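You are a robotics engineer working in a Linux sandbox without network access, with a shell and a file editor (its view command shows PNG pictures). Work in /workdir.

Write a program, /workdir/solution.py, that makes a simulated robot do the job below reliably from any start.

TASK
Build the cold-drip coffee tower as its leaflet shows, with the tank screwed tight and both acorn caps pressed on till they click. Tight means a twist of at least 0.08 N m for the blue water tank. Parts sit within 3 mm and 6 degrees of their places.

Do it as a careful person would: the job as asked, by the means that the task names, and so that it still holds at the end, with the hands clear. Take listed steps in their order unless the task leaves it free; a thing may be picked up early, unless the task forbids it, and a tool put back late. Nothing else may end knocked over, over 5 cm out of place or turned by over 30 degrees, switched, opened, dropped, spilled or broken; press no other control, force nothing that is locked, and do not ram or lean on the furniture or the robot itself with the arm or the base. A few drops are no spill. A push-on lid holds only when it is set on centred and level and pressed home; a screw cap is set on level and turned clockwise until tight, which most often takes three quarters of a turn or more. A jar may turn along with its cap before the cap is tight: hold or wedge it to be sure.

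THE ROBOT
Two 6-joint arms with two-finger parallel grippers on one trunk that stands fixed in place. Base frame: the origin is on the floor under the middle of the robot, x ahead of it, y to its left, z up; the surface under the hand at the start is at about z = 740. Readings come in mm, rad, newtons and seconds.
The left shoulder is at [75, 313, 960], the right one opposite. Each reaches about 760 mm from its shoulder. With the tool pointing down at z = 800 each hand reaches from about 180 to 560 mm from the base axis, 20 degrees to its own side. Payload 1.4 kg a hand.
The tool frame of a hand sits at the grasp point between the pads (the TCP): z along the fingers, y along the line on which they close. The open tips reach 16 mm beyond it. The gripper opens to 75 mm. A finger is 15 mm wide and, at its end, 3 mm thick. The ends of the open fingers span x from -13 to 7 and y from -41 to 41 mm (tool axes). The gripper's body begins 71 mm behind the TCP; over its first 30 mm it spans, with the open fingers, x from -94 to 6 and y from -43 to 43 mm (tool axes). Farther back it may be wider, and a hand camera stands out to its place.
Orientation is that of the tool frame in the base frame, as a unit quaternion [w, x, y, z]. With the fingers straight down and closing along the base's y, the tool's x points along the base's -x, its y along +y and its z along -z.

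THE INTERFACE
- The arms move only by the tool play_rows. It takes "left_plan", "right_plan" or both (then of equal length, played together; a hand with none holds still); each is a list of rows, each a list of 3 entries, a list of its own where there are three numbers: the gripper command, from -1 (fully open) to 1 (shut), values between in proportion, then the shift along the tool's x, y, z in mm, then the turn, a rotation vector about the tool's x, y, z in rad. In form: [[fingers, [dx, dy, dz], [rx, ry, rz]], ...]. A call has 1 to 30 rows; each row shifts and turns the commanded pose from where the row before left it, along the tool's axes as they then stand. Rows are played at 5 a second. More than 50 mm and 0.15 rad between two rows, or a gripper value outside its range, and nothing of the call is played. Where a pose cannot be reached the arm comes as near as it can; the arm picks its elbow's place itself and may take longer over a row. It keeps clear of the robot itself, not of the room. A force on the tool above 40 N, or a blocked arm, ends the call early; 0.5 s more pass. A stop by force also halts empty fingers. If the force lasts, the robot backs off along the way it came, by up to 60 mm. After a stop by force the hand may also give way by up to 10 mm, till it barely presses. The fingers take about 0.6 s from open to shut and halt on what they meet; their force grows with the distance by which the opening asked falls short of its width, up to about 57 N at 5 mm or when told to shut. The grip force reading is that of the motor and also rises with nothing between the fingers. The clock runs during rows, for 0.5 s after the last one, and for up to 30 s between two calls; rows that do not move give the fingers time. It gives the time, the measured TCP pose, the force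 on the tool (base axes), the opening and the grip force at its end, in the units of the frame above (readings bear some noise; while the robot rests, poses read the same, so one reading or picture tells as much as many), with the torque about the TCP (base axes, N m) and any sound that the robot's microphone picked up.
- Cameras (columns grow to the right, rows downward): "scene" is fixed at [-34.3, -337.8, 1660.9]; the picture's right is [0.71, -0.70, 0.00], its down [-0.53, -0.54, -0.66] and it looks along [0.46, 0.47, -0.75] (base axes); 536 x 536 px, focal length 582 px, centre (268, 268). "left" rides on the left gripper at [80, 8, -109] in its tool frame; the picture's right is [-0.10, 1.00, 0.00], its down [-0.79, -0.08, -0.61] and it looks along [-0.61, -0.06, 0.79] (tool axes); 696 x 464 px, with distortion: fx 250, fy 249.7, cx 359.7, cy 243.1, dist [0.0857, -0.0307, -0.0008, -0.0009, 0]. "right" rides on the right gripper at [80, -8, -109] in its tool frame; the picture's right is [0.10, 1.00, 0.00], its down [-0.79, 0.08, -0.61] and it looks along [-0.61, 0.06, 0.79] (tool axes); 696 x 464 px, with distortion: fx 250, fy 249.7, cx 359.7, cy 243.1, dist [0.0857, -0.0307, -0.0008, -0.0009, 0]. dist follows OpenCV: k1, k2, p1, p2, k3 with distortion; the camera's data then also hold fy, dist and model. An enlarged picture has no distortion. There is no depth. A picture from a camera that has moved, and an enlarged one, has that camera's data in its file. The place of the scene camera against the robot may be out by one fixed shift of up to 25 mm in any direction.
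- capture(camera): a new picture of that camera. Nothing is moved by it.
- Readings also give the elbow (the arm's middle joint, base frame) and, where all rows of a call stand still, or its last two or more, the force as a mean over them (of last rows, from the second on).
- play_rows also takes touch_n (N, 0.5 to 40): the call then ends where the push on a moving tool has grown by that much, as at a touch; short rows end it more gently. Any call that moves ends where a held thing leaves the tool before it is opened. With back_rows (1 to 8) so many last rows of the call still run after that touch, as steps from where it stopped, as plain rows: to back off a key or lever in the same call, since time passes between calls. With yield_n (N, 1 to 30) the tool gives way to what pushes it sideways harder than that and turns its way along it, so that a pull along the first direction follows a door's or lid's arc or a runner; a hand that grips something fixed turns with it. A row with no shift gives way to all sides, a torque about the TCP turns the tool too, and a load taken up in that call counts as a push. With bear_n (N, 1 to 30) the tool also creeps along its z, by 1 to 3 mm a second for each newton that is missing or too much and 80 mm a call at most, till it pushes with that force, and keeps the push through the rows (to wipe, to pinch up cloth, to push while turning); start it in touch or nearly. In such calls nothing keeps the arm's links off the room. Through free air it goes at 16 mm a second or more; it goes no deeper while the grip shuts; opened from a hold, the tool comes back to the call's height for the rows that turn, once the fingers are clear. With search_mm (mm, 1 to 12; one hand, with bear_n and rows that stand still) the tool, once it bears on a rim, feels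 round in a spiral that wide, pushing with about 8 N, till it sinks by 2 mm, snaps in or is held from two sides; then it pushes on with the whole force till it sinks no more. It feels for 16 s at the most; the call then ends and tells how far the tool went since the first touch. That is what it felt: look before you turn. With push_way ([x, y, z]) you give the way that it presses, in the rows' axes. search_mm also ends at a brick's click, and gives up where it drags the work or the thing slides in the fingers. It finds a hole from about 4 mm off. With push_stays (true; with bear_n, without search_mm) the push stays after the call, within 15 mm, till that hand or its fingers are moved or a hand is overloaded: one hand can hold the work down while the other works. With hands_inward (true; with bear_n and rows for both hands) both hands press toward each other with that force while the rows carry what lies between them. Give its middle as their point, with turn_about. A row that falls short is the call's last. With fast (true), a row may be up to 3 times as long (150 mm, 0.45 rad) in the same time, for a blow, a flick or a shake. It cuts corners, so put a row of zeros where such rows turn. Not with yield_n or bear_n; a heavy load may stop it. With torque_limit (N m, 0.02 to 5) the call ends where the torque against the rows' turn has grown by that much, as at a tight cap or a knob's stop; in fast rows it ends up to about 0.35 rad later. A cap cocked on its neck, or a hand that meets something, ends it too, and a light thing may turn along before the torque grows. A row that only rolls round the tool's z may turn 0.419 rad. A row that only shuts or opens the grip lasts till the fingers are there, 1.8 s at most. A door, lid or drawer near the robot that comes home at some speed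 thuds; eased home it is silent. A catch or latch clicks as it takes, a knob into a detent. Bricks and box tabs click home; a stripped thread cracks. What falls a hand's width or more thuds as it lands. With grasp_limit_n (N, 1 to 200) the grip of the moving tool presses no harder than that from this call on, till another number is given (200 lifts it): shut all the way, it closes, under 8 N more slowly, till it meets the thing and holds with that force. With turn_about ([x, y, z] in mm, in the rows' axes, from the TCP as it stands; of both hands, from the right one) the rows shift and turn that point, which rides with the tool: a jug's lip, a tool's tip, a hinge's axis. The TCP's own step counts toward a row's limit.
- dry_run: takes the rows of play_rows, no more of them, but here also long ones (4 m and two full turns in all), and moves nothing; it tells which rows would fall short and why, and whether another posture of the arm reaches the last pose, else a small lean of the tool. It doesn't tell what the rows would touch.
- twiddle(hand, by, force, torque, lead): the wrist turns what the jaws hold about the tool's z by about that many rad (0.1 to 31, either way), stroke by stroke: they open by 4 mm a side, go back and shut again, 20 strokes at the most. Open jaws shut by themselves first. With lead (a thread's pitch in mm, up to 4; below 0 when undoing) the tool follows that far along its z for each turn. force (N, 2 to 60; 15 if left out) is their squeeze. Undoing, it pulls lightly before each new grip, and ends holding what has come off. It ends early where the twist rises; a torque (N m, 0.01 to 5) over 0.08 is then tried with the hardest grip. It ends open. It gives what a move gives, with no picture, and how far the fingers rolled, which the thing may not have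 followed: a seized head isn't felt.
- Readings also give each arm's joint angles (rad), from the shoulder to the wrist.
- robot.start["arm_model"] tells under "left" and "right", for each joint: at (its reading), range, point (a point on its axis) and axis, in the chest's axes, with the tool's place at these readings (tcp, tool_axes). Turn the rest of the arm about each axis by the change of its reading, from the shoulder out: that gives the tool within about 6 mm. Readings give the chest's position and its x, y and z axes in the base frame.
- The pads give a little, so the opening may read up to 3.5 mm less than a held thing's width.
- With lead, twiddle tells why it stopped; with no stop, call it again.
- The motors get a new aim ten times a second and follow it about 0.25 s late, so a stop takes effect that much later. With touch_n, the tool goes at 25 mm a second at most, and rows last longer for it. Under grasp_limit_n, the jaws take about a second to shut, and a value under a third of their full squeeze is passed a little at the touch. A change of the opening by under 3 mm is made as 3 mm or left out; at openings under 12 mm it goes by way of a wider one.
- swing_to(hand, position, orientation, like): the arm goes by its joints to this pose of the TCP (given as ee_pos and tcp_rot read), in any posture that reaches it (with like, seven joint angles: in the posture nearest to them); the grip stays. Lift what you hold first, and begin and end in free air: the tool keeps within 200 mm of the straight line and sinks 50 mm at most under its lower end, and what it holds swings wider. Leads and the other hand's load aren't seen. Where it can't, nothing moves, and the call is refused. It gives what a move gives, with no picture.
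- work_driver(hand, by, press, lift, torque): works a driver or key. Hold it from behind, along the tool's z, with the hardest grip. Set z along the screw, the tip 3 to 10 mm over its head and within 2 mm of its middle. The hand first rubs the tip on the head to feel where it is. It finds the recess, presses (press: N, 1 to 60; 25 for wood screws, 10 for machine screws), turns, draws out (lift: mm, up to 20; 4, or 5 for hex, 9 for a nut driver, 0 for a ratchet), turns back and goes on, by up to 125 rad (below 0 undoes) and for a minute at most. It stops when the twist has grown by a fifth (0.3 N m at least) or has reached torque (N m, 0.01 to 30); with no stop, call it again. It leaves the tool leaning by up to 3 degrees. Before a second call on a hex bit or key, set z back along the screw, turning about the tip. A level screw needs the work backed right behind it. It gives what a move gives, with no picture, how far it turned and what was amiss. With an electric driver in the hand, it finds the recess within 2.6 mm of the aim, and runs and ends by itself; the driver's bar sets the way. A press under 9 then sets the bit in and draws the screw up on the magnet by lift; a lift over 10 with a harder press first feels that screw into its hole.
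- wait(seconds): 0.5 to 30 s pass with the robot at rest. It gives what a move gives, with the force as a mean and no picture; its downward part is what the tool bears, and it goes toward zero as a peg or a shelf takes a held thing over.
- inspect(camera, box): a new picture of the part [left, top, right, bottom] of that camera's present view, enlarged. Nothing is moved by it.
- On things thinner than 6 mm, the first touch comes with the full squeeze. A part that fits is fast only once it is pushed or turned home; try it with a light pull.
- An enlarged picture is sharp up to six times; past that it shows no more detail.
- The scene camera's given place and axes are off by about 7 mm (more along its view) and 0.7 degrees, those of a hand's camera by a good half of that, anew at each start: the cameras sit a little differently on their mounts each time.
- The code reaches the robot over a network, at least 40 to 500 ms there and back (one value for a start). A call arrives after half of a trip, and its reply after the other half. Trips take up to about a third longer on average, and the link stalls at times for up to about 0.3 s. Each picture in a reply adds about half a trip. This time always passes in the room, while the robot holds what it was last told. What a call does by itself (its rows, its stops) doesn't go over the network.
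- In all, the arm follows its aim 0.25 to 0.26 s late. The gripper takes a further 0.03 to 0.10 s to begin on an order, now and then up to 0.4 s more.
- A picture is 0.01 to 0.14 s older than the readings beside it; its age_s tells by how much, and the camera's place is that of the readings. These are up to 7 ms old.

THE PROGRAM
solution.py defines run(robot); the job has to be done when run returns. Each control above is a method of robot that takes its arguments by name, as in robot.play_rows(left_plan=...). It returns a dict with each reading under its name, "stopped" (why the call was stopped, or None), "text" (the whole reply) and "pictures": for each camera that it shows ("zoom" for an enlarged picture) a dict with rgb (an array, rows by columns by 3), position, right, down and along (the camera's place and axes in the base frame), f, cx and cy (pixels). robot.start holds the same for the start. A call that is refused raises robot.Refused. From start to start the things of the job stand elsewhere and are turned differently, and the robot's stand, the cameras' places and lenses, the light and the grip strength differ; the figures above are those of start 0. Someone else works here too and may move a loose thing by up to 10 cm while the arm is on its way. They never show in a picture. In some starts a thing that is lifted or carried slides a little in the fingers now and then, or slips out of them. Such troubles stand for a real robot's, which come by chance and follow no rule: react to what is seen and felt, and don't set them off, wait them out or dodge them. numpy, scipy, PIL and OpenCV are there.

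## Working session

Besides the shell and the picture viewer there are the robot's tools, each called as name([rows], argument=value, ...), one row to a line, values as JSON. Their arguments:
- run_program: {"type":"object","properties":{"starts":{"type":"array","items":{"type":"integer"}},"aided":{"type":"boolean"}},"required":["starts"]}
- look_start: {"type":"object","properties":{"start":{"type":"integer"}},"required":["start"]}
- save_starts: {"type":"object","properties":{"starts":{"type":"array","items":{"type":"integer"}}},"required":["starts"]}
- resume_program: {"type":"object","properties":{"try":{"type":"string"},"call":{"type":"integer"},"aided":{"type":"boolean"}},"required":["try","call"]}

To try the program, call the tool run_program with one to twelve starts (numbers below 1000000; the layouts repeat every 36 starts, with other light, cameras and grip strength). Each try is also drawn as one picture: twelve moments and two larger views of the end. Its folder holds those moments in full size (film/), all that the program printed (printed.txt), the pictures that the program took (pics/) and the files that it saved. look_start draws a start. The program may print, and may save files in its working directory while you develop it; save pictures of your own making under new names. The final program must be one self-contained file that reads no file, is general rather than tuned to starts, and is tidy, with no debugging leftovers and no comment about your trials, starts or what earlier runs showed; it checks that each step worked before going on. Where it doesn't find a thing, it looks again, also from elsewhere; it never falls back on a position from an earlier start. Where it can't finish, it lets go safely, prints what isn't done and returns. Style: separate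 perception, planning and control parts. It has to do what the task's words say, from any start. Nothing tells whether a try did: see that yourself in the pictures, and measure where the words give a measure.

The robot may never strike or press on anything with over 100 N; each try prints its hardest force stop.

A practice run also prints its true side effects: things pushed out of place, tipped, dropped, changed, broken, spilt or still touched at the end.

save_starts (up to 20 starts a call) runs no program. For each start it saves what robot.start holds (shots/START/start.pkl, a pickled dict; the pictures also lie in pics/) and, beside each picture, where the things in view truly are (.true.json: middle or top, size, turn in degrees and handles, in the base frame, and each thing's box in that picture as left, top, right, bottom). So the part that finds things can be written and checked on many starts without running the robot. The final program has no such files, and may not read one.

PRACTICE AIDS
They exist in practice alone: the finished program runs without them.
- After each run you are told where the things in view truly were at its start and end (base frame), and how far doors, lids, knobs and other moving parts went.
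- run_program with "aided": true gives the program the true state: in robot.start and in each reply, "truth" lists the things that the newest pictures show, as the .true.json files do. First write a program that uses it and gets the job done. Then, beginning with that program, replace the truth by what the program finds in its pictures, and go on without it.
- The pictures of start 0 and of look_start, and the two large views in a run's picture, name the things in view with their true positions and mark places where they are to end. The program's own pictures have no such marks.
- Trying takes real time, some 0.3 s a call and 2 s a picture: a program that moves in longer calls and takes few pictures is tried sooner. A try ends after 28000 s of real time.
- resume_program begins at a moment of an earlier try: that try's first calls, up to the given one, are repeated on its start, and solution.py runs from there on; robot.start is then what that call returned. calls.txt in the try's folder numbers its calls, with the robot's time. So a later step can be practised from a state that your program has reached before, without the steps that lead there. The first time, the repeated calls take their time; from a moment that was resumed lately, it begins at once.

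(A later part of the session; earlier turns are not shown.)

```bash
cd /workdir && cat src/50_planning.py src/44_scene.py
```

```text
# ======================================================================================
# Planning: grips, postures and paths that keep clear of the scene
# ======================================================================================

STANDOFF, LIFT, HOVER = 55.0, 50.0, 22.0


def backed_off(tool, distance=STANDOFF):
    return tool @ pose((0, 0, -distance))


def open_width(thing):
    return min(PARTS[thing.name].width + 2 * PARTS[thing.name].gap, FULL_OPENING)


def tip_height(name, grip):
    """How high over a part's foot the fingertips end with a grip on it."""
    return min(apply(grip, FINGERS[side][0].skin + (0, side * PARTS[name].width / 2, 0))[:, 2].min() for side in FINGERS)


def drop_height(name, grip):
    """How far above its seat a part has to be let go because the fingers can't follow it."""
    return max(PARTS[name].rim + 1 - tip_height(name, grip), 0.0)


class Station(NamedTuple):
    """A place at which a thing is taken or let go."""
    frame: np.ndarray
    rise: float  # how far the thing goes straight up from there
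    period: float = 0.0  # the thing may be turned there by multiples of this; 0 if any turn will do
    in_tower: bool = False
    swing: float = 0.0  # how far the hand has to turn the thing either way there, with the valve in and out of its hole

    def tools(self, tool, lifted):
        """The poses that the hand takes there, given the one in which it holds the thing lifted by some mm."""
        ends = [turned(tool, angle * UP, self.frame[:3, 3]) for angle in (self.swing, -self.swing) if angle]
        return [tool, shifted(tool, (self.rise - lifted) * UP), backed_off(tool), *ends, *map(backed_off, ends),
                *(shifted(end, (VALVE_LIFT + 6) * UP) for end in ends)]


def standing(thing):
    return Station(thing.pose, LIFT, PARTS[thing.name].period)


class Planner:
    """Plans for one hand in the scene as it stands; bodies to ignore are no obstacles."""
    LEAST_ROOM = 0.05
    WIDE_BERTH, ARM_MARGIN = 25.0, 35.0
    RAISED = np.array([-0.1, 1.35, 0.9])

    def __init__(self, scene, hand, ignore=()):
        self.scene, self.hand = scene, hand
        held = scene.held_by(hand)
        self.load = [apply(inverse(hand.pose) @ thing.pose, thing.shape.skin) for thing in held if thing not in ignore]
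        self.obstacles = scene.fixtures + [(thing.shape, thing.pose) for thing in scene.things if thing not in (*held, *ignore)]
        other = scene.hands[OTHER[hand.name]]
        if other not in ignore:
            self.avoid(other)

    def avoid(self, hand, margin=ARM_MARGIN):
        self.obstacles += [(Padded(shape, margin), frame) for shape, frame in hand.solids()]

    def skin(self, joints, opening=None):
        """Points all over the arm and its load."""
        hand = self.hand.at(joints, opening)
        return np.vstack([apply(frame, shape.skin) for shape, frame in hand.solids()]
                         + [apply(hand.pose, points) for points in self.load])

    def gaps(self, points, extra=()):
        """How far each point is from the nearest obstacle, up to a wide berth."""
        gaps = np.full(len(points), self.WIDE_BERTH)
        low, high = points.min(axis=0), points.max(axis=0)
        for shape, frame in [*self.obstacles, *extra]:
            centre = apply(frame, (shape.low + shape.high) / 2)
            half = np.abs(frame[:3, :3]) @ (shape.high - shape.low) / 2 + self.WIDE_BERTH
            if np.all(centre + half > low) and np.all(centre - half < high):
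                near = np.nonzero(np.all(np.abs(points - centre) < half, axis=1))[0]
                gaps[near] = np.minimum(gaps[near], shape.distance(apply(inverse(frame), points[near])))
        return gaps

    def is_roomy(self, joints):
        return self.gaps(self.skin(joints)).min() >= self.WIDE_BERTH

    def strain(self, tools):
        """What it costs the arm to take all these poses; infinite if it can't."""
        joints, rooms = zip(*map(self.hand.joints_for, tools))
        if min(rooms) < self.LEAST_ROOM:
            return np.inf
        return 60 * max(0.22 - min(rooms), 0) ** 2 + 0.6 * (joints[0][4] - np.pi / 2) ** 2 + 0.25 * joints[0][5] ** 2

    def crowding(self, tool, opening, extra):
        """What it costs that the open hand comes near other things on its way to a pose; infinite if it touches."""
        cost = 0.0
        for distance in (0, STANDOFF / 2, STANDOFF):
            points = self.skin(self.hand.joints_for(backed_off(tool, distance))[0], opening)
            wanted = np.clip(0.13 * (norm(points - apply(tool, PINCH)) - opening / 2), 1.5, 20)
            share = np.min(self.gaps(points, extra) / wanted)
            if share < 0.3:
                return np.inf
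            cost = max(cost, 8 * max(1 - share, 0) ** 2)
        return cost

    def best_turn(self, thing, grip, station):
        """The cost and the tool's pose for the turn of a thing at a station that suits a grip best."""
        lifted = station.in_tower * (drop_height(thing.name, grip) + 1)
        frame = shifted(station.frame, lifted * UP)
        extra = [] if thing.parent is self.hand else [(thing.shape, frame)]
        turns = np.arange(0, 6.28, station.period or 12 * DEG)
        tools = np.array([frame @ pose(turn=angle * UP) @ grip for angle in turns])
        tools = tools[solve_joints(self.hand.name, tools)[1] > -0.15]
        strains = [self.strain(station.tools(tool, lifted)) for tool in tools]
        best = (np.inf, None)
        for index in np.argsort(strains):
            if strains[index] < best[0]:
                cost = strains[index] + self.crowding(tools[index], open_width(thing), extra)
                best = min(best, (cost, tools[index]), key=lambda option: option[0])
        return best

    def best_grip(self, thing, source, destination=None):
        """The tool's pose for taking a thing at one station so that it can be brought to another; None if there is none."""
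        best = (np.inf, None)
        for cost, grip in sorted(grips_for(thing.name), key=lambda option: option[0]):
            if cost < best[0]:
                taking, tool = self.best_turn(thing, grip, source)
                cost += taking
                if destination and cost < best[0]:
                    cost += self.best_turn(thing, grip, destination)[0]
                best = min(best, (cost, tool), key=lambda option: option[0])
        return best[1]

    def free_spots(self, thing):
        """Stations on the table with room around them for a thing, the roomiest and nearest to the left arm first."""
        spots = np.array(list(itertools.product(range(360, 600, 20), range(-140, 640, 20), [TABLE_Z + 8.0])))
        room = np.min([shape.distance(apply(inverse(frame), spots)) for shape, frame in self.obstacles[1:]], axis=0)
        room -= thing.shape.radius
        merits = np.minimum(room, 40) - 0.1 * norm(spots - SHOULDER["left"]) - 0.1 * norm(spots - thing.position)
        return [Station(pose(spots[index] - 8 * UP), LIFT) for index in np.argsort(-merits) if room[index] > 12]

    def hook(self, shelf, pull):
        """The pose in which the shut fingertips reach into a shelf's middle hole to draw it along; None if there is none."""
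        best = (np.inf, None)
        for tilt, swing in itertools.product(np.arange(20, 56, 5) * DEG, np.arange(-30, 31, 10) * DEG):
            tool = tool_pose(shelf.position + 3 * UP, tilt, bearing(self.hand.name, shelf.position) + swing) @ pose((-5, 0, -16))
            cost = self.strain([tool, shifted(tool, 30 * UP), shifted(tool, pull)]) + tilt ** 2
            if cost < best[0]:
                cost += sum(self.crowding(shifted(tool, share * pull), 0, []) for share in (0, 0.5, 1))
                best = min(best, (cost, tool), key=lambda option: option[0])
        return best[1]

    def path(self, goal):
        """The shortest of some ways by raised postures to the goal's joints that keeps its distance."""
        ends = (self.hand.joints, goal)
        tips = [forward(self.hand.name, joints)[:3, 3] for joints in ends]
        slack = [self.gaps(self.skin(joints)).min() for joints in ends]

        @functools.cache
        def margin(first, last):
            least = np.inf
            for joints in np.linspace(first, last, int(travel(np.subtract(last, first)) / 25) + 2):
                tip = forward(self.hand.name, joints)[:3, 3]
                wanted = min(self.WIDE_BERTH, *(0.7 * gap - 1 + 0.15 * norm(tip - end) for gap, end in zip(slack, tips)))
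                least = min(least, self.gaps(self.skin(joints)).min() - wanted)
                if least < -10:
                    break
            return least

        def detours(joints):
            raised = np.r_[joints[0], self.RAISED, joints[4:]]
            return ([joints + share * (raised - joints) for share in (0, 0.25, 0.55, 1)]
                    + [joints - [0, angle, 0, 0, 0, 0] for angle in (0.1, 0.22, 0.4)])

        routes = [[ends[0], first, last, goal] for first, last in itertools.product(*map(detours, ends))]
        best = (-10.0, None)
        for route in sorted(routes, key=lambda route: sum(map(travel, np.diff(route, axis=0)))):
            least = min(margin(tuple(first), tuple(last)) for first, last in zip(route, route[1:]))
            best = max(best, (least, route[1:]), key=lambda option: option[0])
            if least >= 0:
                break
        return best[1]

    def watch_post(self, points, screens, other_eye):
        """The joints from which this hand's camera best sees the points, across the sight of another eye."""
        centre, options = points.mean(axis=0), []
        for swing, dip, distance in itertools.product(np.arange(-60, 61, 15) * DEG, np.array([15, 28, 40]) * DEG, (270, 340, 430)):
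            heading = bearing(self.hand.name, centre) + swing
            eye = centre - distance * tool_pose(centre, np.pi / 2 - dip, heading)[:3, 2]
            tool = tool_pose(eye, 57 * DEG - dip, heading) @ pose(-self.hand.mount[:3, 3])
            alike = unit(eye - centre) @ unit(other_eye - centre)
            cost = self.strain([tool]) + 3 * alike ** 2 + distance / 300 - dip
            if np.isfinite(cost):
                options.append((cost + 4 * hidden(points, eye, screens).mean(), self.hand.joints_for(tool)[0]))
        options.sort(key=lambda option: option[0])
        return next((joints for _, joints in options if self.is_roomy(joints)), None)


def grips_for(name):
    """Ways to hold a part: what each costs, and the tool's pose in the part's frame.

    The jaws close level, but a board may also be pinched by two opposite edges, with the hand leaning across it.
    """
    part, board = PARTS[name], isinstance(SHAPES[name], Plate)
    tilts = np.arange(-45, 46, 15) if board else np.arange(10, 81, 5)
    leans = np.array([0, -7, 7, -13, 13] if board else [0]) * DEG
    headings = np.arange(0, part.period, 15 * DEG) if part.period and not board else [0.0]
    for tilt, lean, heading, (rank, tips) in itertools.product(tilts * DEG, leans, headings, enumerate(part.tips)):
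        grip = pose(turn=(lean, 0, 0)) @ tool_pose((0, 0, 0), tilt, heading) @ pose(-PINCH)
        lowest = min(apply(grip, FINGERS[side][0].skin + (0, side * part.width / 2, 0))[:, 2].min() for side in FINGERS)
        if bool(lean) == (tips < -3):
            yield 1.5 * tilt ** 2 + 3 * abs(lean) + 0.3 * rank, shifted(grip, (tips - lowest) * UP)


class Setback(Exception):
    """A step didn't come out as planned."""


class Lost(Setback):
    """A thing isn't where it was taken to be."""

    def __init__(self, thing):
        super().__init__(f"the {thing.name} isn't where it should be")
        self.thing = thing


class Scene:
    """What is known of the table: the things of the kit, the tower so far and the fixed surroundings."""
    # For each thing that can be found by itself: its foot's height over the table, and the support that proves it.
    FINDABLE = {"base": (0, 0.5), "round-hole shelf": (12, 0.55), "square-hole shelf": (12, 0.6), "rack": (0, 0.5),
                "block": (0, 0.45), "cork pad": (12, 0.33), "carafe": (0, 0.35), "funnel": (0, 0.45), "collar": (0, 0.45),
                "cup": (0, 0.32), "filter": (0, 0.35), "dish": (0, 0.4), "valve": (9, 0.4), "tank": (30, 0.35),
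                "lid": (0, 0.42), "acorn cap": (0, 0.42)}
    WALL_Y = 700.0

    def __init__(self, hands):
        self.hands, self.things, self.tower, self.tray = hands, [], {}, None
        self.fixtures = [(cuboid((200, 1200), (-900, 900), (600, TABLE_Z), 500), np.eye(4)),
                         (cuboid((-500, 1200), (self.WALL_Y, 900), (0, 2000), 500), np.eye(4))]

    def named(self, name):
        return [thing for thing in self.things if thing.name == name]

    def loose(self, name):
        return [thing for thing in self.named(name) if thing not in self.tower.values()]

    def held_by(self, hand):
        """The thing in a hand's jaws, then what hangs on that."""
        return sorted((thing for thing in self.things if hand in thing.lineage()), key=lambda thing: len(thing.lineage()))

    def screens(self):
        """All that a camera can't see through."""
        solids = [(thing.shape, thing.pose) for thing in self.things if not thing.shape.clear]
        return solids + [solid for hand in self.hands.values() for solid in hand.solids()]

    def stand(self, thing, frame, doubt=2.0):
        """Notes that a thing stands upright at a pose, with a doubt (mm, degrees) as to where on the table."""
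        thing.settle(upright(frame), (doubt, doubt, 0.5, 0, 0, doubt * isinstance(thing.shape, Plate)))
        if thing not in self.things:
            self.things.append(thing)

    def forget(self, thing):
        self.things = [other for other in self.things if other is not thing]
        self.tower = {step: part for step, part in self.tower.items() if part is not thing}

    def seat(self, name, end):
        """Where a part belongs, and the part of the tower that takes it."""
        part = PARTS[name]
        hosts = [(host, at) for (kind, at), host in self.tower.items() if kind == part.host and at * end >= 0]
        mouths = [apply(host.pose, (0 if at else end * POST_X, 0, part.seat + part.entry)) for host, at in hosts]
        along = mouths[0] - mouths[1] if len(hosts) == 2 else hosts[0][0].pose[:3, 0]
        return pose(np.mean(mouths, axis=0) - part.entry * UP, np.arctan2(along[1], along[0]) * UP), hosts[0][0]

    def straighten(self):
        """Expects the tower to stand plumb where its base was last seen, with each free part within the play of its seat."""
        for step, thing in self.tower.items():
            if step == BASE:
                self.stand(thing, shifted(thing.pose, (TABLE_Z - thing.position[2]) * UP))
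            elif not isinstance(thing.lineage()[-1], Hand):
                (seat, host), part = self.seat(*step), PARTS[thing.name]
                spread = (PLAY, PLAY, 1.0 if part.proud else 0.4, 0.5, 0.5, 0.7 * bool(part.period))
                thing.settle(shifted(seat, np.clip(self.height(thing, step), 0, part.proud) * UP), spread, host)

    def height(self, thing, step):
        """How far a thing is above the seat of a step."""
        return thing.position[2] - self.seat(*step)[0][2, 3]

    def install(self, thing, step):
        """Notes that a thing sits in the seat of a step."""
        self.stand(thing, thing.pose)
        self.tower[step] = thing
        self.straighten()

    def hang_valve(self, thread_left):
        """Notes that the valve, turned clockwise by its play, is about to go up with the tank."""
        valve, tank, drop = self.tower[VALVE], self.tower[TANK], PARTS["tank"].seat + thread_left
        turn = yaw_of(self.seat(*VALVE)[0]) - VALVE_PLAY - yaw_of(tank.pose)
        valve.settle(tank.pose @ pose(-drop * UP, turn * UP), (0.15, 0.15, 0.4, 0.3, 0.3, 3), tank)

    def place_camera(self, view):
        """Finds the play of a view's arm from the known things in it."""
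        screens = [(thing.shape, thing.pose) for thing in self.things if not thing.shape.clear]
        Fit([view.hand]).add([view], self.things, screens + view.hand.solids(), search=True)

    def examine(self, views, name, frame, doubt):
        """Fits an upright thing near a pose to the views; gives its support and its pose."""
        body = Body(name, SHAPES[name])
        body.settle(frame, (doubt, doubt, 0.5, 0, 0, 2 * isinstance(body.shape, Plate)))
        others = [thing for thing in self.things if thing.name != name or norm(thing.position - body.position) > 10]
        screens = [(thing.shape, thing.pose) for thing in [body, *others] if not thing.shape.clear]
        fit = Fit([body])
        for view in views:
            fit.add([view], [body], view.hand.solids() + screens)
        fit.refine((4, 3, 2))
        support = fit.support(body)
        body.deviation[2] = 0
        return support, body.pose

    def sightings(self, finder, name, rigour):
        """The poses in which the finder's views show a thing of a kind on its holder or on the table, the surest first."""
        holder, proof = self.FINDABLE[name]
        for foot in sorted({holder, 0}, reverse=True):
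            frames = finder.propose(SHAPES[name], TABLE_Z + foot, 8 if name == "acorn cap" else 3)
            found = sorted((self.examine(finder.views, name, frame, 3) for frame in frames), key=lambda option: -option[0])
            if found[0][0] > rigour * proof:
                return [frame for support, frame in found if support > rigour * proof]
        return []

    def posts_in_rack(self, views, name):
        """The poses of the racked posts of a kind; two of a kind share an end, the one that the views bear out."""
        options = [(0, [])]
        for rack, way in itertools.product(self.named("rack"), (1, -1)):
            posts = [(kind, *self.examine(views, kind, rack.pose @ pose((way * along, 0, foot)), 1.5))
                     for kind, along, foot in RACKED]
            options.append((sum(support for _, support, _ in posts),
                            [frame for kind, support, frame in posts if kind == name and support > 0.4]))
        return max(options, key=lambda option: option[0])[1]

    def missing(self):
        return [name for name in [*self.FINDABLE, *POSTS] if len(self.named(name)) < 1 + (name in PAIRED)]

    def take_stock(self, views, rigour=1.0):
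        """Looks in the views for all that is missing of the kit, asking for a share of the usual proof."""
        finder = Finder(views, (250, -340), (850, 730))
        for name in self.missing():
            for frame in self.posts_in_rack(views, name) if name in POSTS else self.sightings(finder, name, rigour):
                if name in self.missing() and all(norm(frame[:3, 3] - thing.position) > 10 for thing in self.things):
                    self.stand(Body(name, SHAPES[name]), frame)

    def add_holders(self):
        """Adds what the cork and the shelves lie on, and turns the valve's hidden square as its block is turned."""
        cork, lower, upper, valve, block = (self.named(name)[0] for name in (
            "cork pad", "round-hole shelf", "square-hole shelf", "valve", "block"))
        self.tray = pose([*(lower.position + upper.position)[:2] / 2, TABLE_Z], lower.pose[:3, :3])
        self.fixtures += [(piece, self.tray) for piece in TRAY] + [(CORK_STAND, pose([*cork.position[:2], TABLE_Z]))]
        self.stand(valve, pose(valve.position, block.pose[:3, :3]))

    def found_tower(self):
        """Makes the base the tower's first part, with its end 1 to the left."""
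        base = self.named("base")[0]
        self.stand(base, pose(base.position, yaw_of(base.pose) % np.pi * UP))
        self.tower = {BASE: base, **self.tower}
        self.straighten()

    def add_leaflet(self, spots):
        """Adds the leaflet as a slab: the leaning plane that holds the most spots of texture behind the kit."""
        spots = spots[np.all((spots > (600, -60, TABLE_Z + 30)) & (spots < (1050, self.WALL_Y - 40, 1050)), axis=1)]
        triples = spots[np.random.default_rng(0).integers(len(spots), size=(500, 3))]
        normals = unit(np.cross(triples[:, 1] - triples[:, 0], triples[:, 2] - triples[:, 0]))
        on_plane = np.abs(np.einsum("nmi,ni->nm", spots - triples[:, :1], normals)) < 5
        spots = spots[on_plane[np.argmax(on_plane.sum(axis=1) * (np.abs(normals[:, 0]) > 0.6))]]
        normal = np.linalg.svd(spots - spots.mean(axis=0), full_matrices=False)[2][2]
        normal *= np.sign(normal[0])
        level = unit(np.cross(UP, normal))
        frame = pose(spots.mean(axis=0), np.c_[normal, level, np.cross(normal, level)])
        low, high = np.percentile(apply(inverse(frame), spots), (0.5, 99.5), axis=0)
        self.fixtures.append((cuboid((0, 60), (low[1] - 40, high[1] + 40), (-300, high[2] + 60), 500), frame))


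class Eyes:
    """Takes pictures with the hand cameras and brings the scene into line with them."""

    def __init__(self, robot, scene):
        self.robot, self.scene = robot, scene

    def view(self, hand, box):
        return View(self.robot.inspect(camera=hand.name, box=box)["pictures"]["zoom"], hand)

    def close_up(self, hand, points):
        """An enlarged view that takes in the points."""
        lens = self.robot.start["pictures"][hand.name]
        size = np.array(lens["rgb"].shape[1::-1])
        local = apply(inverse(hand.pose @ hand.mount), points)
        pixels = local[:, :2] / np.maximum(local[:, 2:], 20) * lens["f"] + (lens["cx"], lens["cy"])
        margin = 22 * lens["f"] / np.median(norm(local))
        half = size / 2 * np.clip(np.max((np.ptp(pixels, axis=0) + 2 * margin) / size), 1 / 5.5, 1)
        centre = np.clip((pixels.min(axis=0) + pixels.max(axis=0)) / 2, half, size - half)
        return self.view(hand, np.rint([*(centre - half), *(centre + half)]).astype(int).tolist())

    def look(self, hands, points, groups):
        """Fits groups of bodies to close-ups of the points, beginning with the camera that gives the better fit."""
        views = [self.close_up(hand, points) for hand in hands]
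        fit = Fit(list(dict.fromkeys([*hands, *(link for group in groups for body in group for link in body.lineage())])))
        before, results = fit.state(), []
        for order in itertools.permutations(views[::-1]):
            fit.restore(before)
            fit.seek(order, groups, self.scene.screens)
            supports = [fit.support(*group, view=view) for group in groups for view in views]
            results.append((sum(supports), fit.state()))
            if min(supports) > 0.7:
                break
        fit.restore(max(results, key=lambda result: result[0])[1])
        return fit
```

View /workdir/runs/099_start26/film.png

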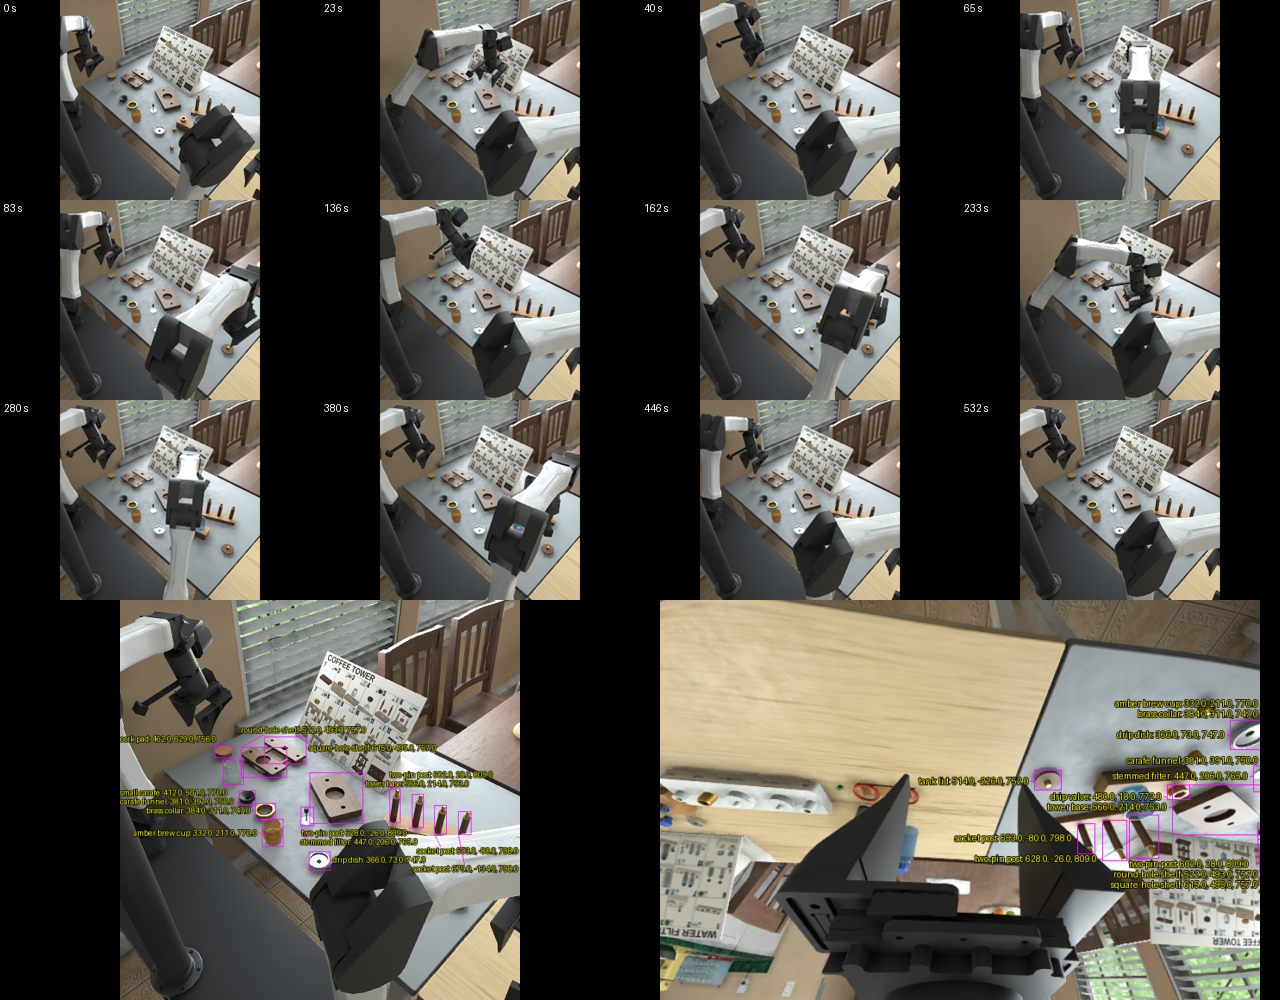

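```bash
cd /workdir && ls dev | tr '\n' ' '; cat dev/data.py | head -60; cat runs/099_start26/pics/003_zoom.json; head -12 runs/099_start26/calls.txt | cut -c1-250; grep -n "scene.*pkl" dev/*.py | head
```

```text
__pycache__ acts.py allp.py bed.txt bench.py brief.py cache_051_start1.pkl cache_051_start13.pkl cache_051_start14.pkl cache_051_start17.pkl cache_051_start2.pkl cache_051_start4.pkl cache_051_start5.pkl cache_051_start7.pkl cache_051_start8.pkl cache_051_start9.pkl cache_053_start36.pkl cache_053_start39.pkl cache_053_start42.pkl cache_053_start46.pkl cache_053_start48.pkl cache_053_start51.pkl cache_053_start52.pkl cache_053_start54.pkl cache_053_start55.pkl cache_053_start83.pkl cal.py calerr.py calv.py caps.py data.py dims.py draws.py e1.py e2.py ed.py events.py fitkin.py gaps.py harness.py heights.py jolts.py lib0.py margins.py mkscene.py mock.py mockall.sh models.py near.py ortho.py pace.py perview.py plantest.py plot.py radial.py rd.py recal.py relook.py replay.py resurvey.py resweep.py rims.py seq.py sfm.py shape.py shape2.py shelfmap.py slides.py sol.py stale.py strokes.py surv.py sway.py t1.py t10.py t11.py t12.py t13.py t14.py t2.py t3.py t4.py t4_tail.py t5.py t5_tail.py t6.py t6_tail.py t7.py t7_tail.py t8.py t8_tail.py t9.py t9_tail.py tablez.py tails.sh tanks.py thr.py throws.py toy tp_051_start1.pkl tp_051_start13.pkl tp_051_start14.pkl tp_051_start17.pkl tp_051_start2.pkl tp_051_start4.pkl tp_051_start5.pkl tp_051_start7.pkl tp_051_start8.pkl tp_051_start9.pkl tp_053_start36.pkl tp_053_start39.pkl tp_053_start42.pkl tp_053_start46.pkl tp_053_start48.pkl tp_053_start51.pkl tp_053_start52.pkl tp_053_start54.pkl tp_053_start55.pkl tp_053_start83.pkl trim.py trim2.py truecam.py trueposes.py truth.py twist.py v.jpg variants.txt where.py x_bed.py x_head.py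 yaws.py import sys,os; sys.path.insert(0,'/workdir/dev')
os.environ['OPENBLAS_NUM_THREADS']='1'
from sol import *
import lib0,pickle,time
cv2.setNumThreads(1)
def pic(p): return dict(p,rgb=cv2.imread(p['file'])[...,::-1])
def survey_data(run):
    L=lib0.load(run);hands={h:Hand(h,L[0]['r']) for h in HANDS};wide=[];near=[];truth={}
    for e in L:
        for t in e['r'].get('truth',[]) or []: truth[(t['name'],*t['centre'])]=t
        if 'left_ee_pos' in e['r']:
            for h in hands.values(): h.read(e['r'])
        if e['name']=='inspect' and len(near)<20:
            p=pic(e['r']['pictures']['zoom'])
            if e['kw']['box'][0]==0: wide.append(View(p,copy.copy(hands[e['kw']['camera']])))
            else: near.append(View(p,wide[-1].hand))
    return hands,wide,near,list(truth.values())
def calibrated(s):
    run=f'runs/008_start{s}';_,wide,near,truth=survey_data(run);hands,P,X=pickle.load(open(run+'/cal.pkl','rb'))
    for a,b,p in zip(wide,near,P): a.hand=b.hand=p
    return hands,wide,near,truth,X
TRUE={'base':'tower base','carafe':'small carafe','funnel':'carafe funnel','collar':'brass collar','cup':'amber brew cup','filter':'stemmed filter','dish':'drip dish','valve':'drip valve','lid':'tank lid','tank':'blue water tank'}
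def draw(view,outlines,scale=1,crop=None):
    im=np.ascontiguousarray(view.image[...,::-1]);o=np.zeros(2);P=[(a.project()[0],a.matches()) for a in outlines if a.view is view]
    if crop and P:
        u=np.vstack([p for p,_ in P]);c=(u.min(0)+u.max(0))/2;scale=crop/(np.ptp(u,axis=0).max()*1.2+8);o=crop/2-scale*c
        im=cv2.warpAffine(im,np.c_[np.eye(2)*scale,o],(crop,crop),flags=cv2.INTER_CUBIC)
    for p,m in P:
        for a,k in zip(p*scale+o,m): cv2.circle(im,(int(a[0]*16),int(a[1]*16)),14,(0,255,0) if k else (0,0,255),-1,cv2.LINE_AA,4)
    return im
{"position": [237.2, 261.8, 1072.2], "right": [-0.7003, 0.7121, 0.0498], "down": [0.5137, 0.4542, 0.7279], "along": [0.4957, 0.5353, -0.6839], "f": 239.4, "cx": 368.7, "cy": 245.5, "age_s": 0.02}1 1.8 s play_rows
2 4.8 s play_rows
3 5.2 s inspect
4 5.9 s inspect
5 8.5 s play_rows
6 8.9 s inspect
7 9.6 s inspect
8 12.2 s play_rows
9 12.7 s inspect
10 13.4 s inspect
11 17.4 s play_rows
12 17.9 s inspect
dev/gaps.py:10:            scene,hands,points,groups=undump(d+'/L/%03d.pkl'%n);h=hands[0];t=groups[-1][-1];g=[]
dev/harness.py:47:    dump((self.scene, hands, points, groups), 'L/%03d.pkl' % DEV['n'])
dev/harness.py:120:    dump((B.scene, {n: (a.command, a.jaws, a.in_step) for n, a in B.arms.items()}, None, B.stood_at), 'L/state_%s.pkl' % name); print('CHECKPOINT', name, 'call', DEV['calls'], 't', DEV['t'], 'cpu %.0f' % time.process_time(), 'rss', __import__('resource').getrusage(0).ru_maxrss // 1024, time.strftime('%H:%M'))
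dev/harness.py:126:    scene = undump('/workdir/runs/%s/L/%03d.pkl' % (run, look))[0]; B.hands = scene.hands; B.scene = B.eyes.scene = scene
dev/mkscene.py:7:    pickle.dump(S,open(f'tmp/scene{s}.pkl','wb'))
dev/mock.py:55:    for s in sys.argv[2:]: play(pickle.load(open(f'tmp/scene{s}.pkl','rb')),s,float(sys.argv[1]))
dev/near.py:8:        scene,_=undump(d+'/L/state_%s.pkl'%label); h=scene.hands['left']; top=scene.tower['square-hole shelf',0]; out=[]
dev/plantest.py:5:    S=pickle.load(open(f'tmp/scene{s}.pkl','rb'));H=S.hands;t0=time.time();out=[]
dev/radial.py:8:        try: scene,hands,points,groups=undump(d+'/L/%03d.pkl'%int(m.group(1)))
dev/relook.py:4:    d='/workdir/runs/'+run;L=lib0.load(d);scene,hands,points,groups=undump(d+'/L/%03d.pkl'%n);views=[]
```

```bash
cd /workdir && cat src/43_finder.py src/40_perception.py src/41_fit.py
```

```text
class Finder:
    """Proposes places for upright shapes from maps of the edges that many views agree on at each height."""
    CELL, LEVEL = 1.25, 3.0

    def __init__(self, views, low, high):
        self.views, self.low = views, np.array(low, float)
        self.size = tuple(int(span / self.CELL) for span in np.subtract(high, low))
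        self.masks = [view.free_of_gripper() for view in views]
        self.maps = {}

    def edge_map(self, level):
        if level not in self.maps:
            total, weight = 0.0, 0.3
            for view, mask in zip(self.views, self.masks):
                camera = inverse(view.camera)
                lens = np.array([[view.focal, 0, view.centre[0]], [0, view.focal, view.centre[1]], [0, 0, 1]])
                warp = lens @ np.c_[camera[:3, :2] * self.CELL, apply(camera, [*self.low, level * self.LEVEL])]
                image, seen = (cv2.warpPerspective(source, warp, self.size, flags=cv2.INTER_LINEAR | cv2.WARP_INVERSE_MAP)
                               for source in (view.image, mask))
                eye = view.camera[:3, 3] - [*self.low, level * self.LEVEL]
                x, y = (((np.arange(self.size[k]) * self.CELL - eye[k]) / eye[2]).astype(np.float32) for k in (0, 1))
                share = cv2.erode(seen, np.ones((7, 7), np.uint8)) / (1 + (x ** 2 + y[:, None] ** 2) ** 2)
                total = total + edge_field(image, 2 * Outline.FAINTEST) * share[..., None]
                weight = weight + share
            self.maps[level] = (total / weight[..., None]).astype(np.float16)
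        return self.maps[level].astype(np.float32)

    def merits(self, rows):
        """For each cell, how well the edge rows (point and tangent about the origin) lie on the maps there."""
        half = int(np.abs(rows[:, :2]).max() / self.CELL) + 2
        levels, total = np.rint(rows[:, 2] / self.LEVEL), 0.0
        for level in np.unique(levels):
            some = rows[levels == level]
            stamp = np.zeros((2 * half + 1, 2 * half + 1, 2), np.float32)
            cells = np.rint(some[:, :2] / self.CELL).astype(int) + half
            np.add.at(stamp, (cells[:, 1], cells[:, 0]), -doubled(some[:, 3:5]))
            total = total + cv2.matchTemplate(cv2.copyMakeBorder(self.edge_map(level), *[half] * 4, 0), stamp, cv2.TM_CCORR)
        return total / len(rows)

    def propose(self, shape, foot, count):
        """The likeliest poses of a shape whose foot is at a given height."""
        rows = shape.top_edges(self.CELL)
        best, yaws = np.full(self.size[::-1], -1.0), np.zeros(self.size[::-1])
        for yaw in np.arange(0, np.pi, 3.5 / shape.radius) if isinstance(shape, Plate) else [0.0]:
            frame = pose(foot * UP, yaw * UP)
            merits = self.merits(np.c_[apply(frame, rows[:, :3]), rows[:, 3:] @ frame[:3, :3].T])
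            yaws[merits > best] = yaw
            best = np.maximum(best, merits)
        frames = []
        for _ in range(count):
            cell = cv2.minMaxLoc(best)[3]
            frames.append(pose([*(self.low + np.multiply(cell, self.CELL)), foot], yaws[cell[::-1]] * UP))
            cv2.circle(best, cell, 5, -1, -1)
        return frames


# ======================================================================================
# Perception: bodies with uncertain poses, fitted to the edges in the hand cameras' pictures
# ======================================================================================

class Body:
    """Something that rests on a parent, off its resting pose by deviation (in units of its spread)."""

    def __init__(self, name="", shape=None):
        self.name, self.shape = name, shape
        self.parent, self.rest, self.spread, self.deviation = None, np.eye(4), np.zeros((6, 6)), np.zeros(6)

    def settle(self, frame, spread, parent=None, axes=None):
        """Rests it at a pose; the spread (3 in mm, 3 in degrees) holds in its own axes, or in those given."""
        self.parent, self.deviation = parent, np.zeros(6)
        self.rest = inverse(parent.pose) @ frame if parent else frame
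        self.spread = np.diag(np.multiply(spread, [1, 1, 1, DEG, DEG, DEG]))
        if axes is not None:
            self.spread = adjoint(inverse(frame) @ axes) @ self.spread

    @property
    def pose(self):
        step = self.spread @ self.deviation
        local = self.rest @ pose(step[:3], step[3:])
        return self.parent.pose @ local if self.parent else local

    @property
    def position(self):
        return self.pose[:3, 3]

    def twists(self):
        """The twist about the base origin that each unit of deviation gives."""
        return adjoint(self.pose) @ self.spread

    def lineage(self):
        return [self] + (self.parent.lineage() if self.parent else [])


class Hand(Body):
    """Where a tool truly is: on its stand, by the joint readings plus their offsets, sag under weight and play."""
    PLAY = np.array([0.12, 0.08, 0.08, 0.13, 0.13, 0.13]) * DEG
    WEIGHT_CENTRE = (-35.0, 0.0, -100.0)
    MOST_ELBOW_ERROR = 10.3 * DEG

    def __init__(self, name, start):
        super().__init__(name)
        self.spread = np.diag(self.PLAY)
        self.stand, self.offsets, self.sag, self.lens = np.eye(4), np.zeros(6), np.zeros(6), 1.0
        self.read(start)
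        picture = start["pictures"][name]
        axes = Rotation.from_matrix(np.c_[picture["right"], picture["down"], picture["along"]]).as_matrix()
        self.mount = inverse(forward(name, self.joints)) @ pose(picture["position"], axes)

    def read(self, reply):
        turn = Rotation.from_quat(np.roll(reply[f"{self.name}_tcp_rot"], -1)).as_matrix()
        self.joints = solve_joints(self.name, pose(reply[f"{self.name}_ee_pos"], turn))[0]
        self.opening, self.squeeze = reply[f"{self.name}_width"], reply[f"{self.name}_grip_force"]

    def levers(self, joints):
        """The lever (m) of the gripper's weight about each joint."""
        tool, points, axes = chain(self.name, joints)
        return np.cross(apply(tool, self.WEIGHT_CENTRE) - points, axes)[:, 2] / 1000

    def error(self, joints):
        """True joint angles less read ones."""
        return self.offsets + self.sag * self.levers(joints) + self.spread @ self.deviation

    @property
    def true_joints(self):
        return self.joints + self.error(self.joints)

    def shortfall(self, joints, way=1):
        """What a nearly straight arm can't take of its stand's shift, at read joints (way 1) or true ones (-1)."""
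        bend = joints[2] - STRAIGHT_ELBOW
        pitch, yaw = joints[1] + bend / 2, -SIDE[self.name] * joints[0]
        along = way * np.array([np.sin(pitch) * np.cos(yaw), np.sin(pitch) * np.sin(yaw), np.cos(pitch)])
        shift = (apply(self.stand, SHOULDER[self.name]) - SHOULDER[self.name]) @ along
        bends = np.maximum(bend + np.array([1, 0, -1]) * self.MOST_ELBOW_ERROR, 0)
        least, reach, most = (UPPER_ARM + FOREARM_SPAN) * np.cos(bends / 2)
        return (shift - min(max(shift, least - reach), most - reach)) * along

    def footing(self, joints, way=1):
        return shifted(self.stand, -self.shortfall(joints, way))

    def stand_twists(self):
        """How the tool moves with each shift and turn of its stand."""
        lost = unit(self.shortfall(self.joints))
        return np.eye(6) - np.outer([*lost, 0, 0, 0], [*lost, *np.cross(SHOULDER[self.name], lost)])

    @property
    def pose(self):
        return self.footing(self.joints) @ forward(self.name, self.true_joints)

    def joint_twists(self):
        _, points, axes = chain(self.name, self.true_joints)
        return adjoint(self.footing(self.joints)) @ np.vstack([np.cross(points, axes).T, axes.T])

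    def twists(self):
        return self.joint_twists() @ self.spread

    def jacobian(self, point):
        """How a point that rides with the tool moves with the joints."""
        twists = self.joint_twists()
        return twists[:3] + np.cross(twists[3:].T, apply(self.pose, point)).T

    def pieces(self, opening):
        """The gripper's solids in tool axes."""
        fingers = [(piece, pose((0, side * opening / 2, 0))) for side in FINGERS for piece in FINGERS[side]]
        return fingers + [(piece, np.eye(4)) for piece in PALM] + [(CAMERA_CASE, self.mount)]

    def solids(self):
        """The solids of the gripper and of the arm's links."""
        tool, points, axes = chain(self.name, self.true_joints)
        ways = unit(np.diff(points[1:5], axis=0))
        links = [pose(point, np.c_[way, axes[1], np.cross(way, axes[1])]) for point, way in zip(points[1:], ways)]
        pieces = [(shape, tool @ frame) for shape, frame in self.pieces(self.opening)]
        footing = self.footing(self.joints)
        return [(shape, footing @ frame) for shape, frame in [*pieces, *zip(LINKS, links)]]

    def joints_for(self, tool):
        """The readings at which the tool truly has a pose, and the room that they leave to the arm's limits."""
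        true_joints, true_room = solve_joints(self.name, tool)
        joints, room = solve_joints(self.name, inverse(self.footing(true_joints, -1)) @ tool)
        joints = joints - self.error(joints - self.error(joints))
        return joints, min(room, true_room, *(joints - JOINT_LOW), *(JOINT_HIGH - joints))

    def at(self, joints, opening=None):
        """A copy of this hand in another posture."""
        other = copy.copy(self)
        other.joints, other.opening = joints, self.opening if opening is None else opening
        return other


class View:
    """An undistorted picture from the camera on a hand."""

    def __init__(self, picture, hand):
        self.image, self.hand, self.nominal_focal = np.ascontiguousarray(picture["rgb"]), hand, picture["f"]
        self.centre = np.array([picture["cx"], picture["cy"]]) - 0.5
        self.size = np.array(self.image.shape[1::-1])

    @property
    def focal(self):
        return self.nominal_focal * self.hand.lens

    @property
    def camera(self):
        return self.hand.pose @ self.hand.mount

    def rays(self, pixels):
        return np.c_[(pixels - self.centre) / self.focal, np.ones(len(pixels))]

    def free_of_gripper(self):
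        """A mask of the pixels that the hand's own gripper doesn't cover."""
        mask = np.ones(self.image.shape[:2], np.uint8)
        for shape, frame in self.hand.pieces(self.hand.opening):
            local = apply(inverse(self.hand.mount) @ frame, shape.skin)
            local = local[local[:, 2] > 10]
            if len(local):
                outline = cv2.convexHull((local[:, :2] / local[:, 2:] * self.focal + self.centre).astype(np.int32))
                cv2.fillConvexPoly(mask, outline, 0)
        return cv2.erode(mask, np.ones((9, 9), np.uint8))


def edge_field(image, floor):
    """For each pixel the doubled angle of its gradient, as a vector that nears length 1 above the floor."""
    smooth = cv2.GaussianBlur(image.astype(np.float32), (0, 0), 0.7)
    dx, dy = (cv2.Sobel(smooth, -1, x, 1 - x, scale=1 / 8) for x in (1, 0))
    xx, yy, xy = (cv2.transform(product, np.ones((1, 3))) for product in (dx * dx, dy * dy, dx * dy))
    power = xx + yy
    power += cv2.GaussianBlur(power, (0, 0), 2.5) + np.float32(floor ** 2)
    return cv2.merge([(xx - yy) / power, 2 * xy / power])


def doubled(normals):
    return np.c_[normals[:, 0] ** 2 - normals[:, 1] ** 2, 2 * normals[:, 0] * normals[:, 1]].astype(np.float32)


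class Outline:
    """Points on those edges of a body that a view should show."""
    MOST_POINTS = 200
    FAINTEST = 1.5

    def __init__(self, view, body, solids):
        self.view, self.body = view, body
        frame, camera = body.pose, view.camera
        eye = apply(inverse(frame), camera[:3, 3])
        rows = body.shape.edges(eye, max(1.2, 3 * norm(eye) / view.focal))
        local = apply(inverse(camera) @ frame, rows[:, :3])
        pixels = local[:, :2] / np.maximum(local[:, 2:], 1e-3) * view.focal + view.centre
        rows = rows[np.all((pixels > 5) & (pixels < view.size - 6), axis=1)]
        rows = rows[~hidden(apply(frame, rows[:, :3]), camera[:3, 3], solids)]
        self.rows = rows[np.linspace(0, len(rows) - 1, min(len(rows), self.MOST_POINTS)).astype(int)]
        self.tolerance = np.hypot(0.6, 0.2 * view.focal / np.median(norm(local)))

    def project(self, free=()):
        """Pixels and normals of the points, and how the pixels move with the deviations of the free bodies."""
        frame, camera = self.body.pose, inverse(self.view.camera)
        points = apply(frame, self.rows[:, :3])
        local = apply(camera, points)
        slopes = local[:, :2] / local[:, 2:]
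        by_shift = (camera[:2, :3] - slopes[..., None] * camera[2, :3]) * self.view.focal / local[:, 2:, None]
        tangents = unit(np.einsum("nij,nj->ni", by_shift, self.rows[:, 3:] @ frame[:3, :3].T))
        twists = np.zeros((6, len(free), 6))
        for index, body in enumerate(free):
            sign = (body in self.body.lineage()) - (body is self.view.hand)
            if sign:
                twists[:, index] = sign * body.twists()
        moves = np.concatenate([by_shift, np.cross(points[:, None], by_shift)], axis=2) @ twists.reshape(6, -1)
        return slopes * self.view.focal + self.view.centre, tangents[:, ::-1] * [-1, 1], moves

    def offsets(self, pixels, normals, reach):
        """How far (px) along each normal the likeliest edge lies in the picture; infinite where none does."""
        along = np.arange(-int(reach) - 4, int(reach) + 5)
        spots = (pixels[:, None, None] + along[:, None] * normals[:, None, None]
                 + np.arange(-2, 3)[:, None, None] * (normals[:, ::-1] * [1, -1])[:, None, None])
        strips = cv2.remap(self.view.image, spots.reshape(len(pixels), -1, 2).astype(np.float32), None, cv2.INTER_LINEAR,
                           borderMode=cv2.BORDER_REPLICATE).reshape(len(pixels), 5, -1, 3).astype(np.float32)
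        strips = (strips[:, :, :-2] + 2 * strips[:, :, 1:-1] + strips[:, :, 2:]) / 4
        profile = strips.mean(axis=1)
        slope = norm(profile[:, 2:] - profile[:, :-2]) / 2
        askew = norm(strips[:, 4] + strips[:, 3] - strips[:, 1] - strips[:, 0])[:, 2:-2] / 6
        before, peak, after, along = slope[:, :-2], slope[:, 1:-1], slope[:, 2:], along[3:-3]
        is_edge = (peak > before) & (peak >= after) & (peak > self.FAINTEST) & (peak > 1.7 * askew)
        merit = is_edge * peak ** 0.7 * np.exp(-1.5 * (along / reach) ** 2)
        exact = along + (before - after) / 2 / np.minimum(before - 2 * peak + after, -1e-6)
        return np.take_along_axis(np.where(is_edge, exact, np.inf), merit.argmax(axis=1)[:, None], axis=1)[:, 0]

    def matches(self):
        """For each point, whether the picture has an edge there."""
        return np.abs(self.offsets(*self.project()[:2], 3 * self.tolerance)) < 1.2 * self.tolerance


class Fit:
    """Moves the free bodies, within their spreads, till the outlines lie on the pictures' edges."""
    FEWEST_POINTS = 8
    SURE = 0.55

    def __init__(self, free):
        self.free, self.outlines = free, []
        self.information = np.eye(6 * len(free))

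    def nudge(self, step):
        for body, part in zip(self.free, step.reshape(-1, 6)):
            body.deviation = body.deviation + part

    def state(self):
        return self.outlines, [(body.spread, body.deviation) for body in self.free]

    def restore(self, state):
        self.outlines = state[0]
        for body, (spread, deviation) in zip(self.free, state[1]):
            body.spread, body.deviation = spread, deviation

    def add(self, views, bodies, solids, search=False):
        outlines = [Outline(view, body, solids) for view in views for body in bodies]
        outlines = [outline for outline in outlines if len(outline.rows) >= self.FEWEST_POINTS]
        self.outlines = self.outlines + outlines
        if outlines and search:
            self.search(outlines)
            self.refine((4, 3, 2))

    def search(self, outlines):
        """Tries a grid over the three ways in which some outlines are least sure, and takes the best."""
        views = list(dict.fromkeys(outline.view for outline in outlines))
        field = np.hstack([edge_field(view.image, 2 * Outline.FAINTEST) for view in views])
        pixels, normals, moves = map(np.concatenate, zip(*(outline.project(self.free) for outline in outlines)))
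        pixels[:, 0] += np.concatenate([[views.index(outline.view) * outline.view.size[0]] * len(outline.rows)
                                        for outline in outlines])
        few = slice(None, None, 1 + len(pixels) // 220)
        pixels, normals, moves = pixels[few], doubled(normals[few]), moves[few]
        root = np.linalg.cholesky(np.linalg.inv(self.information))
        _, sizes, ways = np.linalg.svd((moves @ root).reshape(2 * len(pixels), -1), full_matrices=False)
        sizes, ways = sizes[:3] / np.sqrt(len(pixels)) + 1e-6, ways[:3] @ root.T
        pitch = next(pitch for pitch in 2.5 * 1.2 ** np.arange(60) if np.prod(2 * (3 * sizes // pitch) + 1) < 5000)
        centres, spans = np.zeros((1, 3)), 3 * sizes
        while pitch > 1.2:
            steps = [np.arange(-(span // pitch), span // pitch + 1) * pitch for span in spans]
            tries = (centres[:, None] + np.stack(np.meshgrid(*steps), axis=-1).reshape(-1, 3) / sizes).reshape(-1, 3)
            spots = pixels + (tries @ (moves @ ways.T).reshape(-1, 3).T).reshape(len(tries), -1, 2)
            found = cv2.remap(cv2.GaussianBlur(field, (0, 0), 0.45 * pitch), spots.astype(np.float32), None, cv2.INTER_LINEAR)
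            merit = found.reshape(len(tries), -1) @ normals.ravel() * np.exp(-norm(tries) ** 2 / 40)
            centres, spans, pitch = tries[np.argsort(-merit)[:60]], np.minimum(spans, pitch / 2), pitch / 2
        self.nudge(centres[0] @ ways)

    def search_wider(self, body, views, screens):
        """Seeks a poorly fitted body, with all that rests on it, over a wider range; keeps a clearly better fit."""
        group = list(dict.fromkeys(outline.body for outline in self.outlines if body in outline.body.lineage()))
        support = self.support(*group)
        if support < self.SURE and self.count(*group) >= 4 * self.FEWEST_POINTS:
            before = self.state()
            self.outlines = [outline for outline in self.outlines if outline.body not in group]
            body.spread = 4 * body.spread
            for member in [body, *group]:
                member.deviation = np.zeros(6)
            self.refine((2,))
            self.add(views, group, screens(), search=True)
            self.redraw(views, group, screens())
            if self.support(*group) < max(support + 0.1, 0.8 * self.SURE):
                self.restore(before)

    def seek(self, views, groups, screens):
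        """Fits groups of bodies, each sought as one; the first group places the cameras, one after the other."""
        bodies = sum(groups, [])
        self.information = np.eye(len(self.information))
        for view in views:
            self.add([view], groups[0], screens(), search=True)
        for group in groups[1:]:
            self.add(views, group, screens(), search=True)
        self.redraw(views, bodies, screens())
        for body in bodies:
            self.search_wider(body, views, screens)

    def redraw(self, views, bodies, solids):
        """Works out anew which edges the bodies show where they now are, and fits again."""
        self.outlines = [outline for outline in self.outlines if outline.body not in bodies]
        self.add(views, bodies, solids)
        self.refine((4, 3, 2, 2))

    def refine(self, reaches):
        for reach in reaches:
            self.information = np.eye(len(self.information))
            pull = -np.concatenate([body.deviation for body in self.free])
            for outline in self.outlines:
                pixels, normals, moves = outline.project(self.free)
                misses = outline.offsets(pixels, normals, reach * outline.tolerance) / outline.tolerance
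                found = np.isfinite(misses)
                rows, misses = np.einsum("ni,nij->nj", normals, moves)[found] / outline.tolerance, misses[found]
                weights = min(1.0, 40 / len(pixels)) / (1 + (2.5 * misses / reach) ** 2)
                self.information += rows.T @ (rows * weights[:, None])
                pull += rows.T @ (misses * weights)
            self.nudge(np.linalg.solve(self.information, pull))

    def count(self, *bodies):
        return sum(len(outline.rows) for outline in self.outlines if outline.body in bodies)

    def support(self, *bodies, view=None):
        """The share of the bodies' edge points that the pictures, or one of them, bear out; few points count for less."""
        matches = [outline.matches() for outline in self.outlines if outline.body in bodies and view in (None, outline.view)]
        return sum(map(np.sum, matches)) / (sum(map(len, matches)) + self.FEWEST_POINTS)
```

save_starts(starts=[20,21,22,23,24,25,26,27,28,29,30,31])

```text
shots/20: start.pkl, pics/000_scene.true.json, pics/000_right.true.json, pics/000_left.true.json
shots/21: start.pkl, pics/000_scene.true.json, pics/000_right.true.json, pics/000_left.true.json
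shots/22: start.pkl, pics/000_scene.true.json, pics/000_right.true.json, pics/000_left.true.json
shots/23: start.pkl, pics/000_scene.true.json, pics/000_right.true.json, pics/000_left.true.json
shots/24: start.pkl, pics/000_scene.true.json, pics/000_right.true.json, pics/000_left.true.json
shots/25: start.pkl, pics/000_scene.true.json, pics/000_right.true.json, pics/000_left.true.json
shots/26: start.pkl, pics/000_scene.true.json, pics/000_right.true.json, pics/000_left.true.json
shots/27: start.pkl, pics/000_scene.true.json, pics/000_right.true.json, pics/000_left.true.json
shots/28: start.pkl, pics/000_scene.true.json, pics/000_right.true.json, pics/000_left.true.json
shots/29: start.pkl, pics/000_scene.true.json, pics/000_right.true.json, pics/000_left.true.json
shots/30: start.pkl, pics/000_scene.true.json, pics/000_right.true.json, pics/000_left.true.json
shots/31: start.pkl, pics/000_scene.true.json, pics/000_right.true.json, pics/000_left.true.json
```

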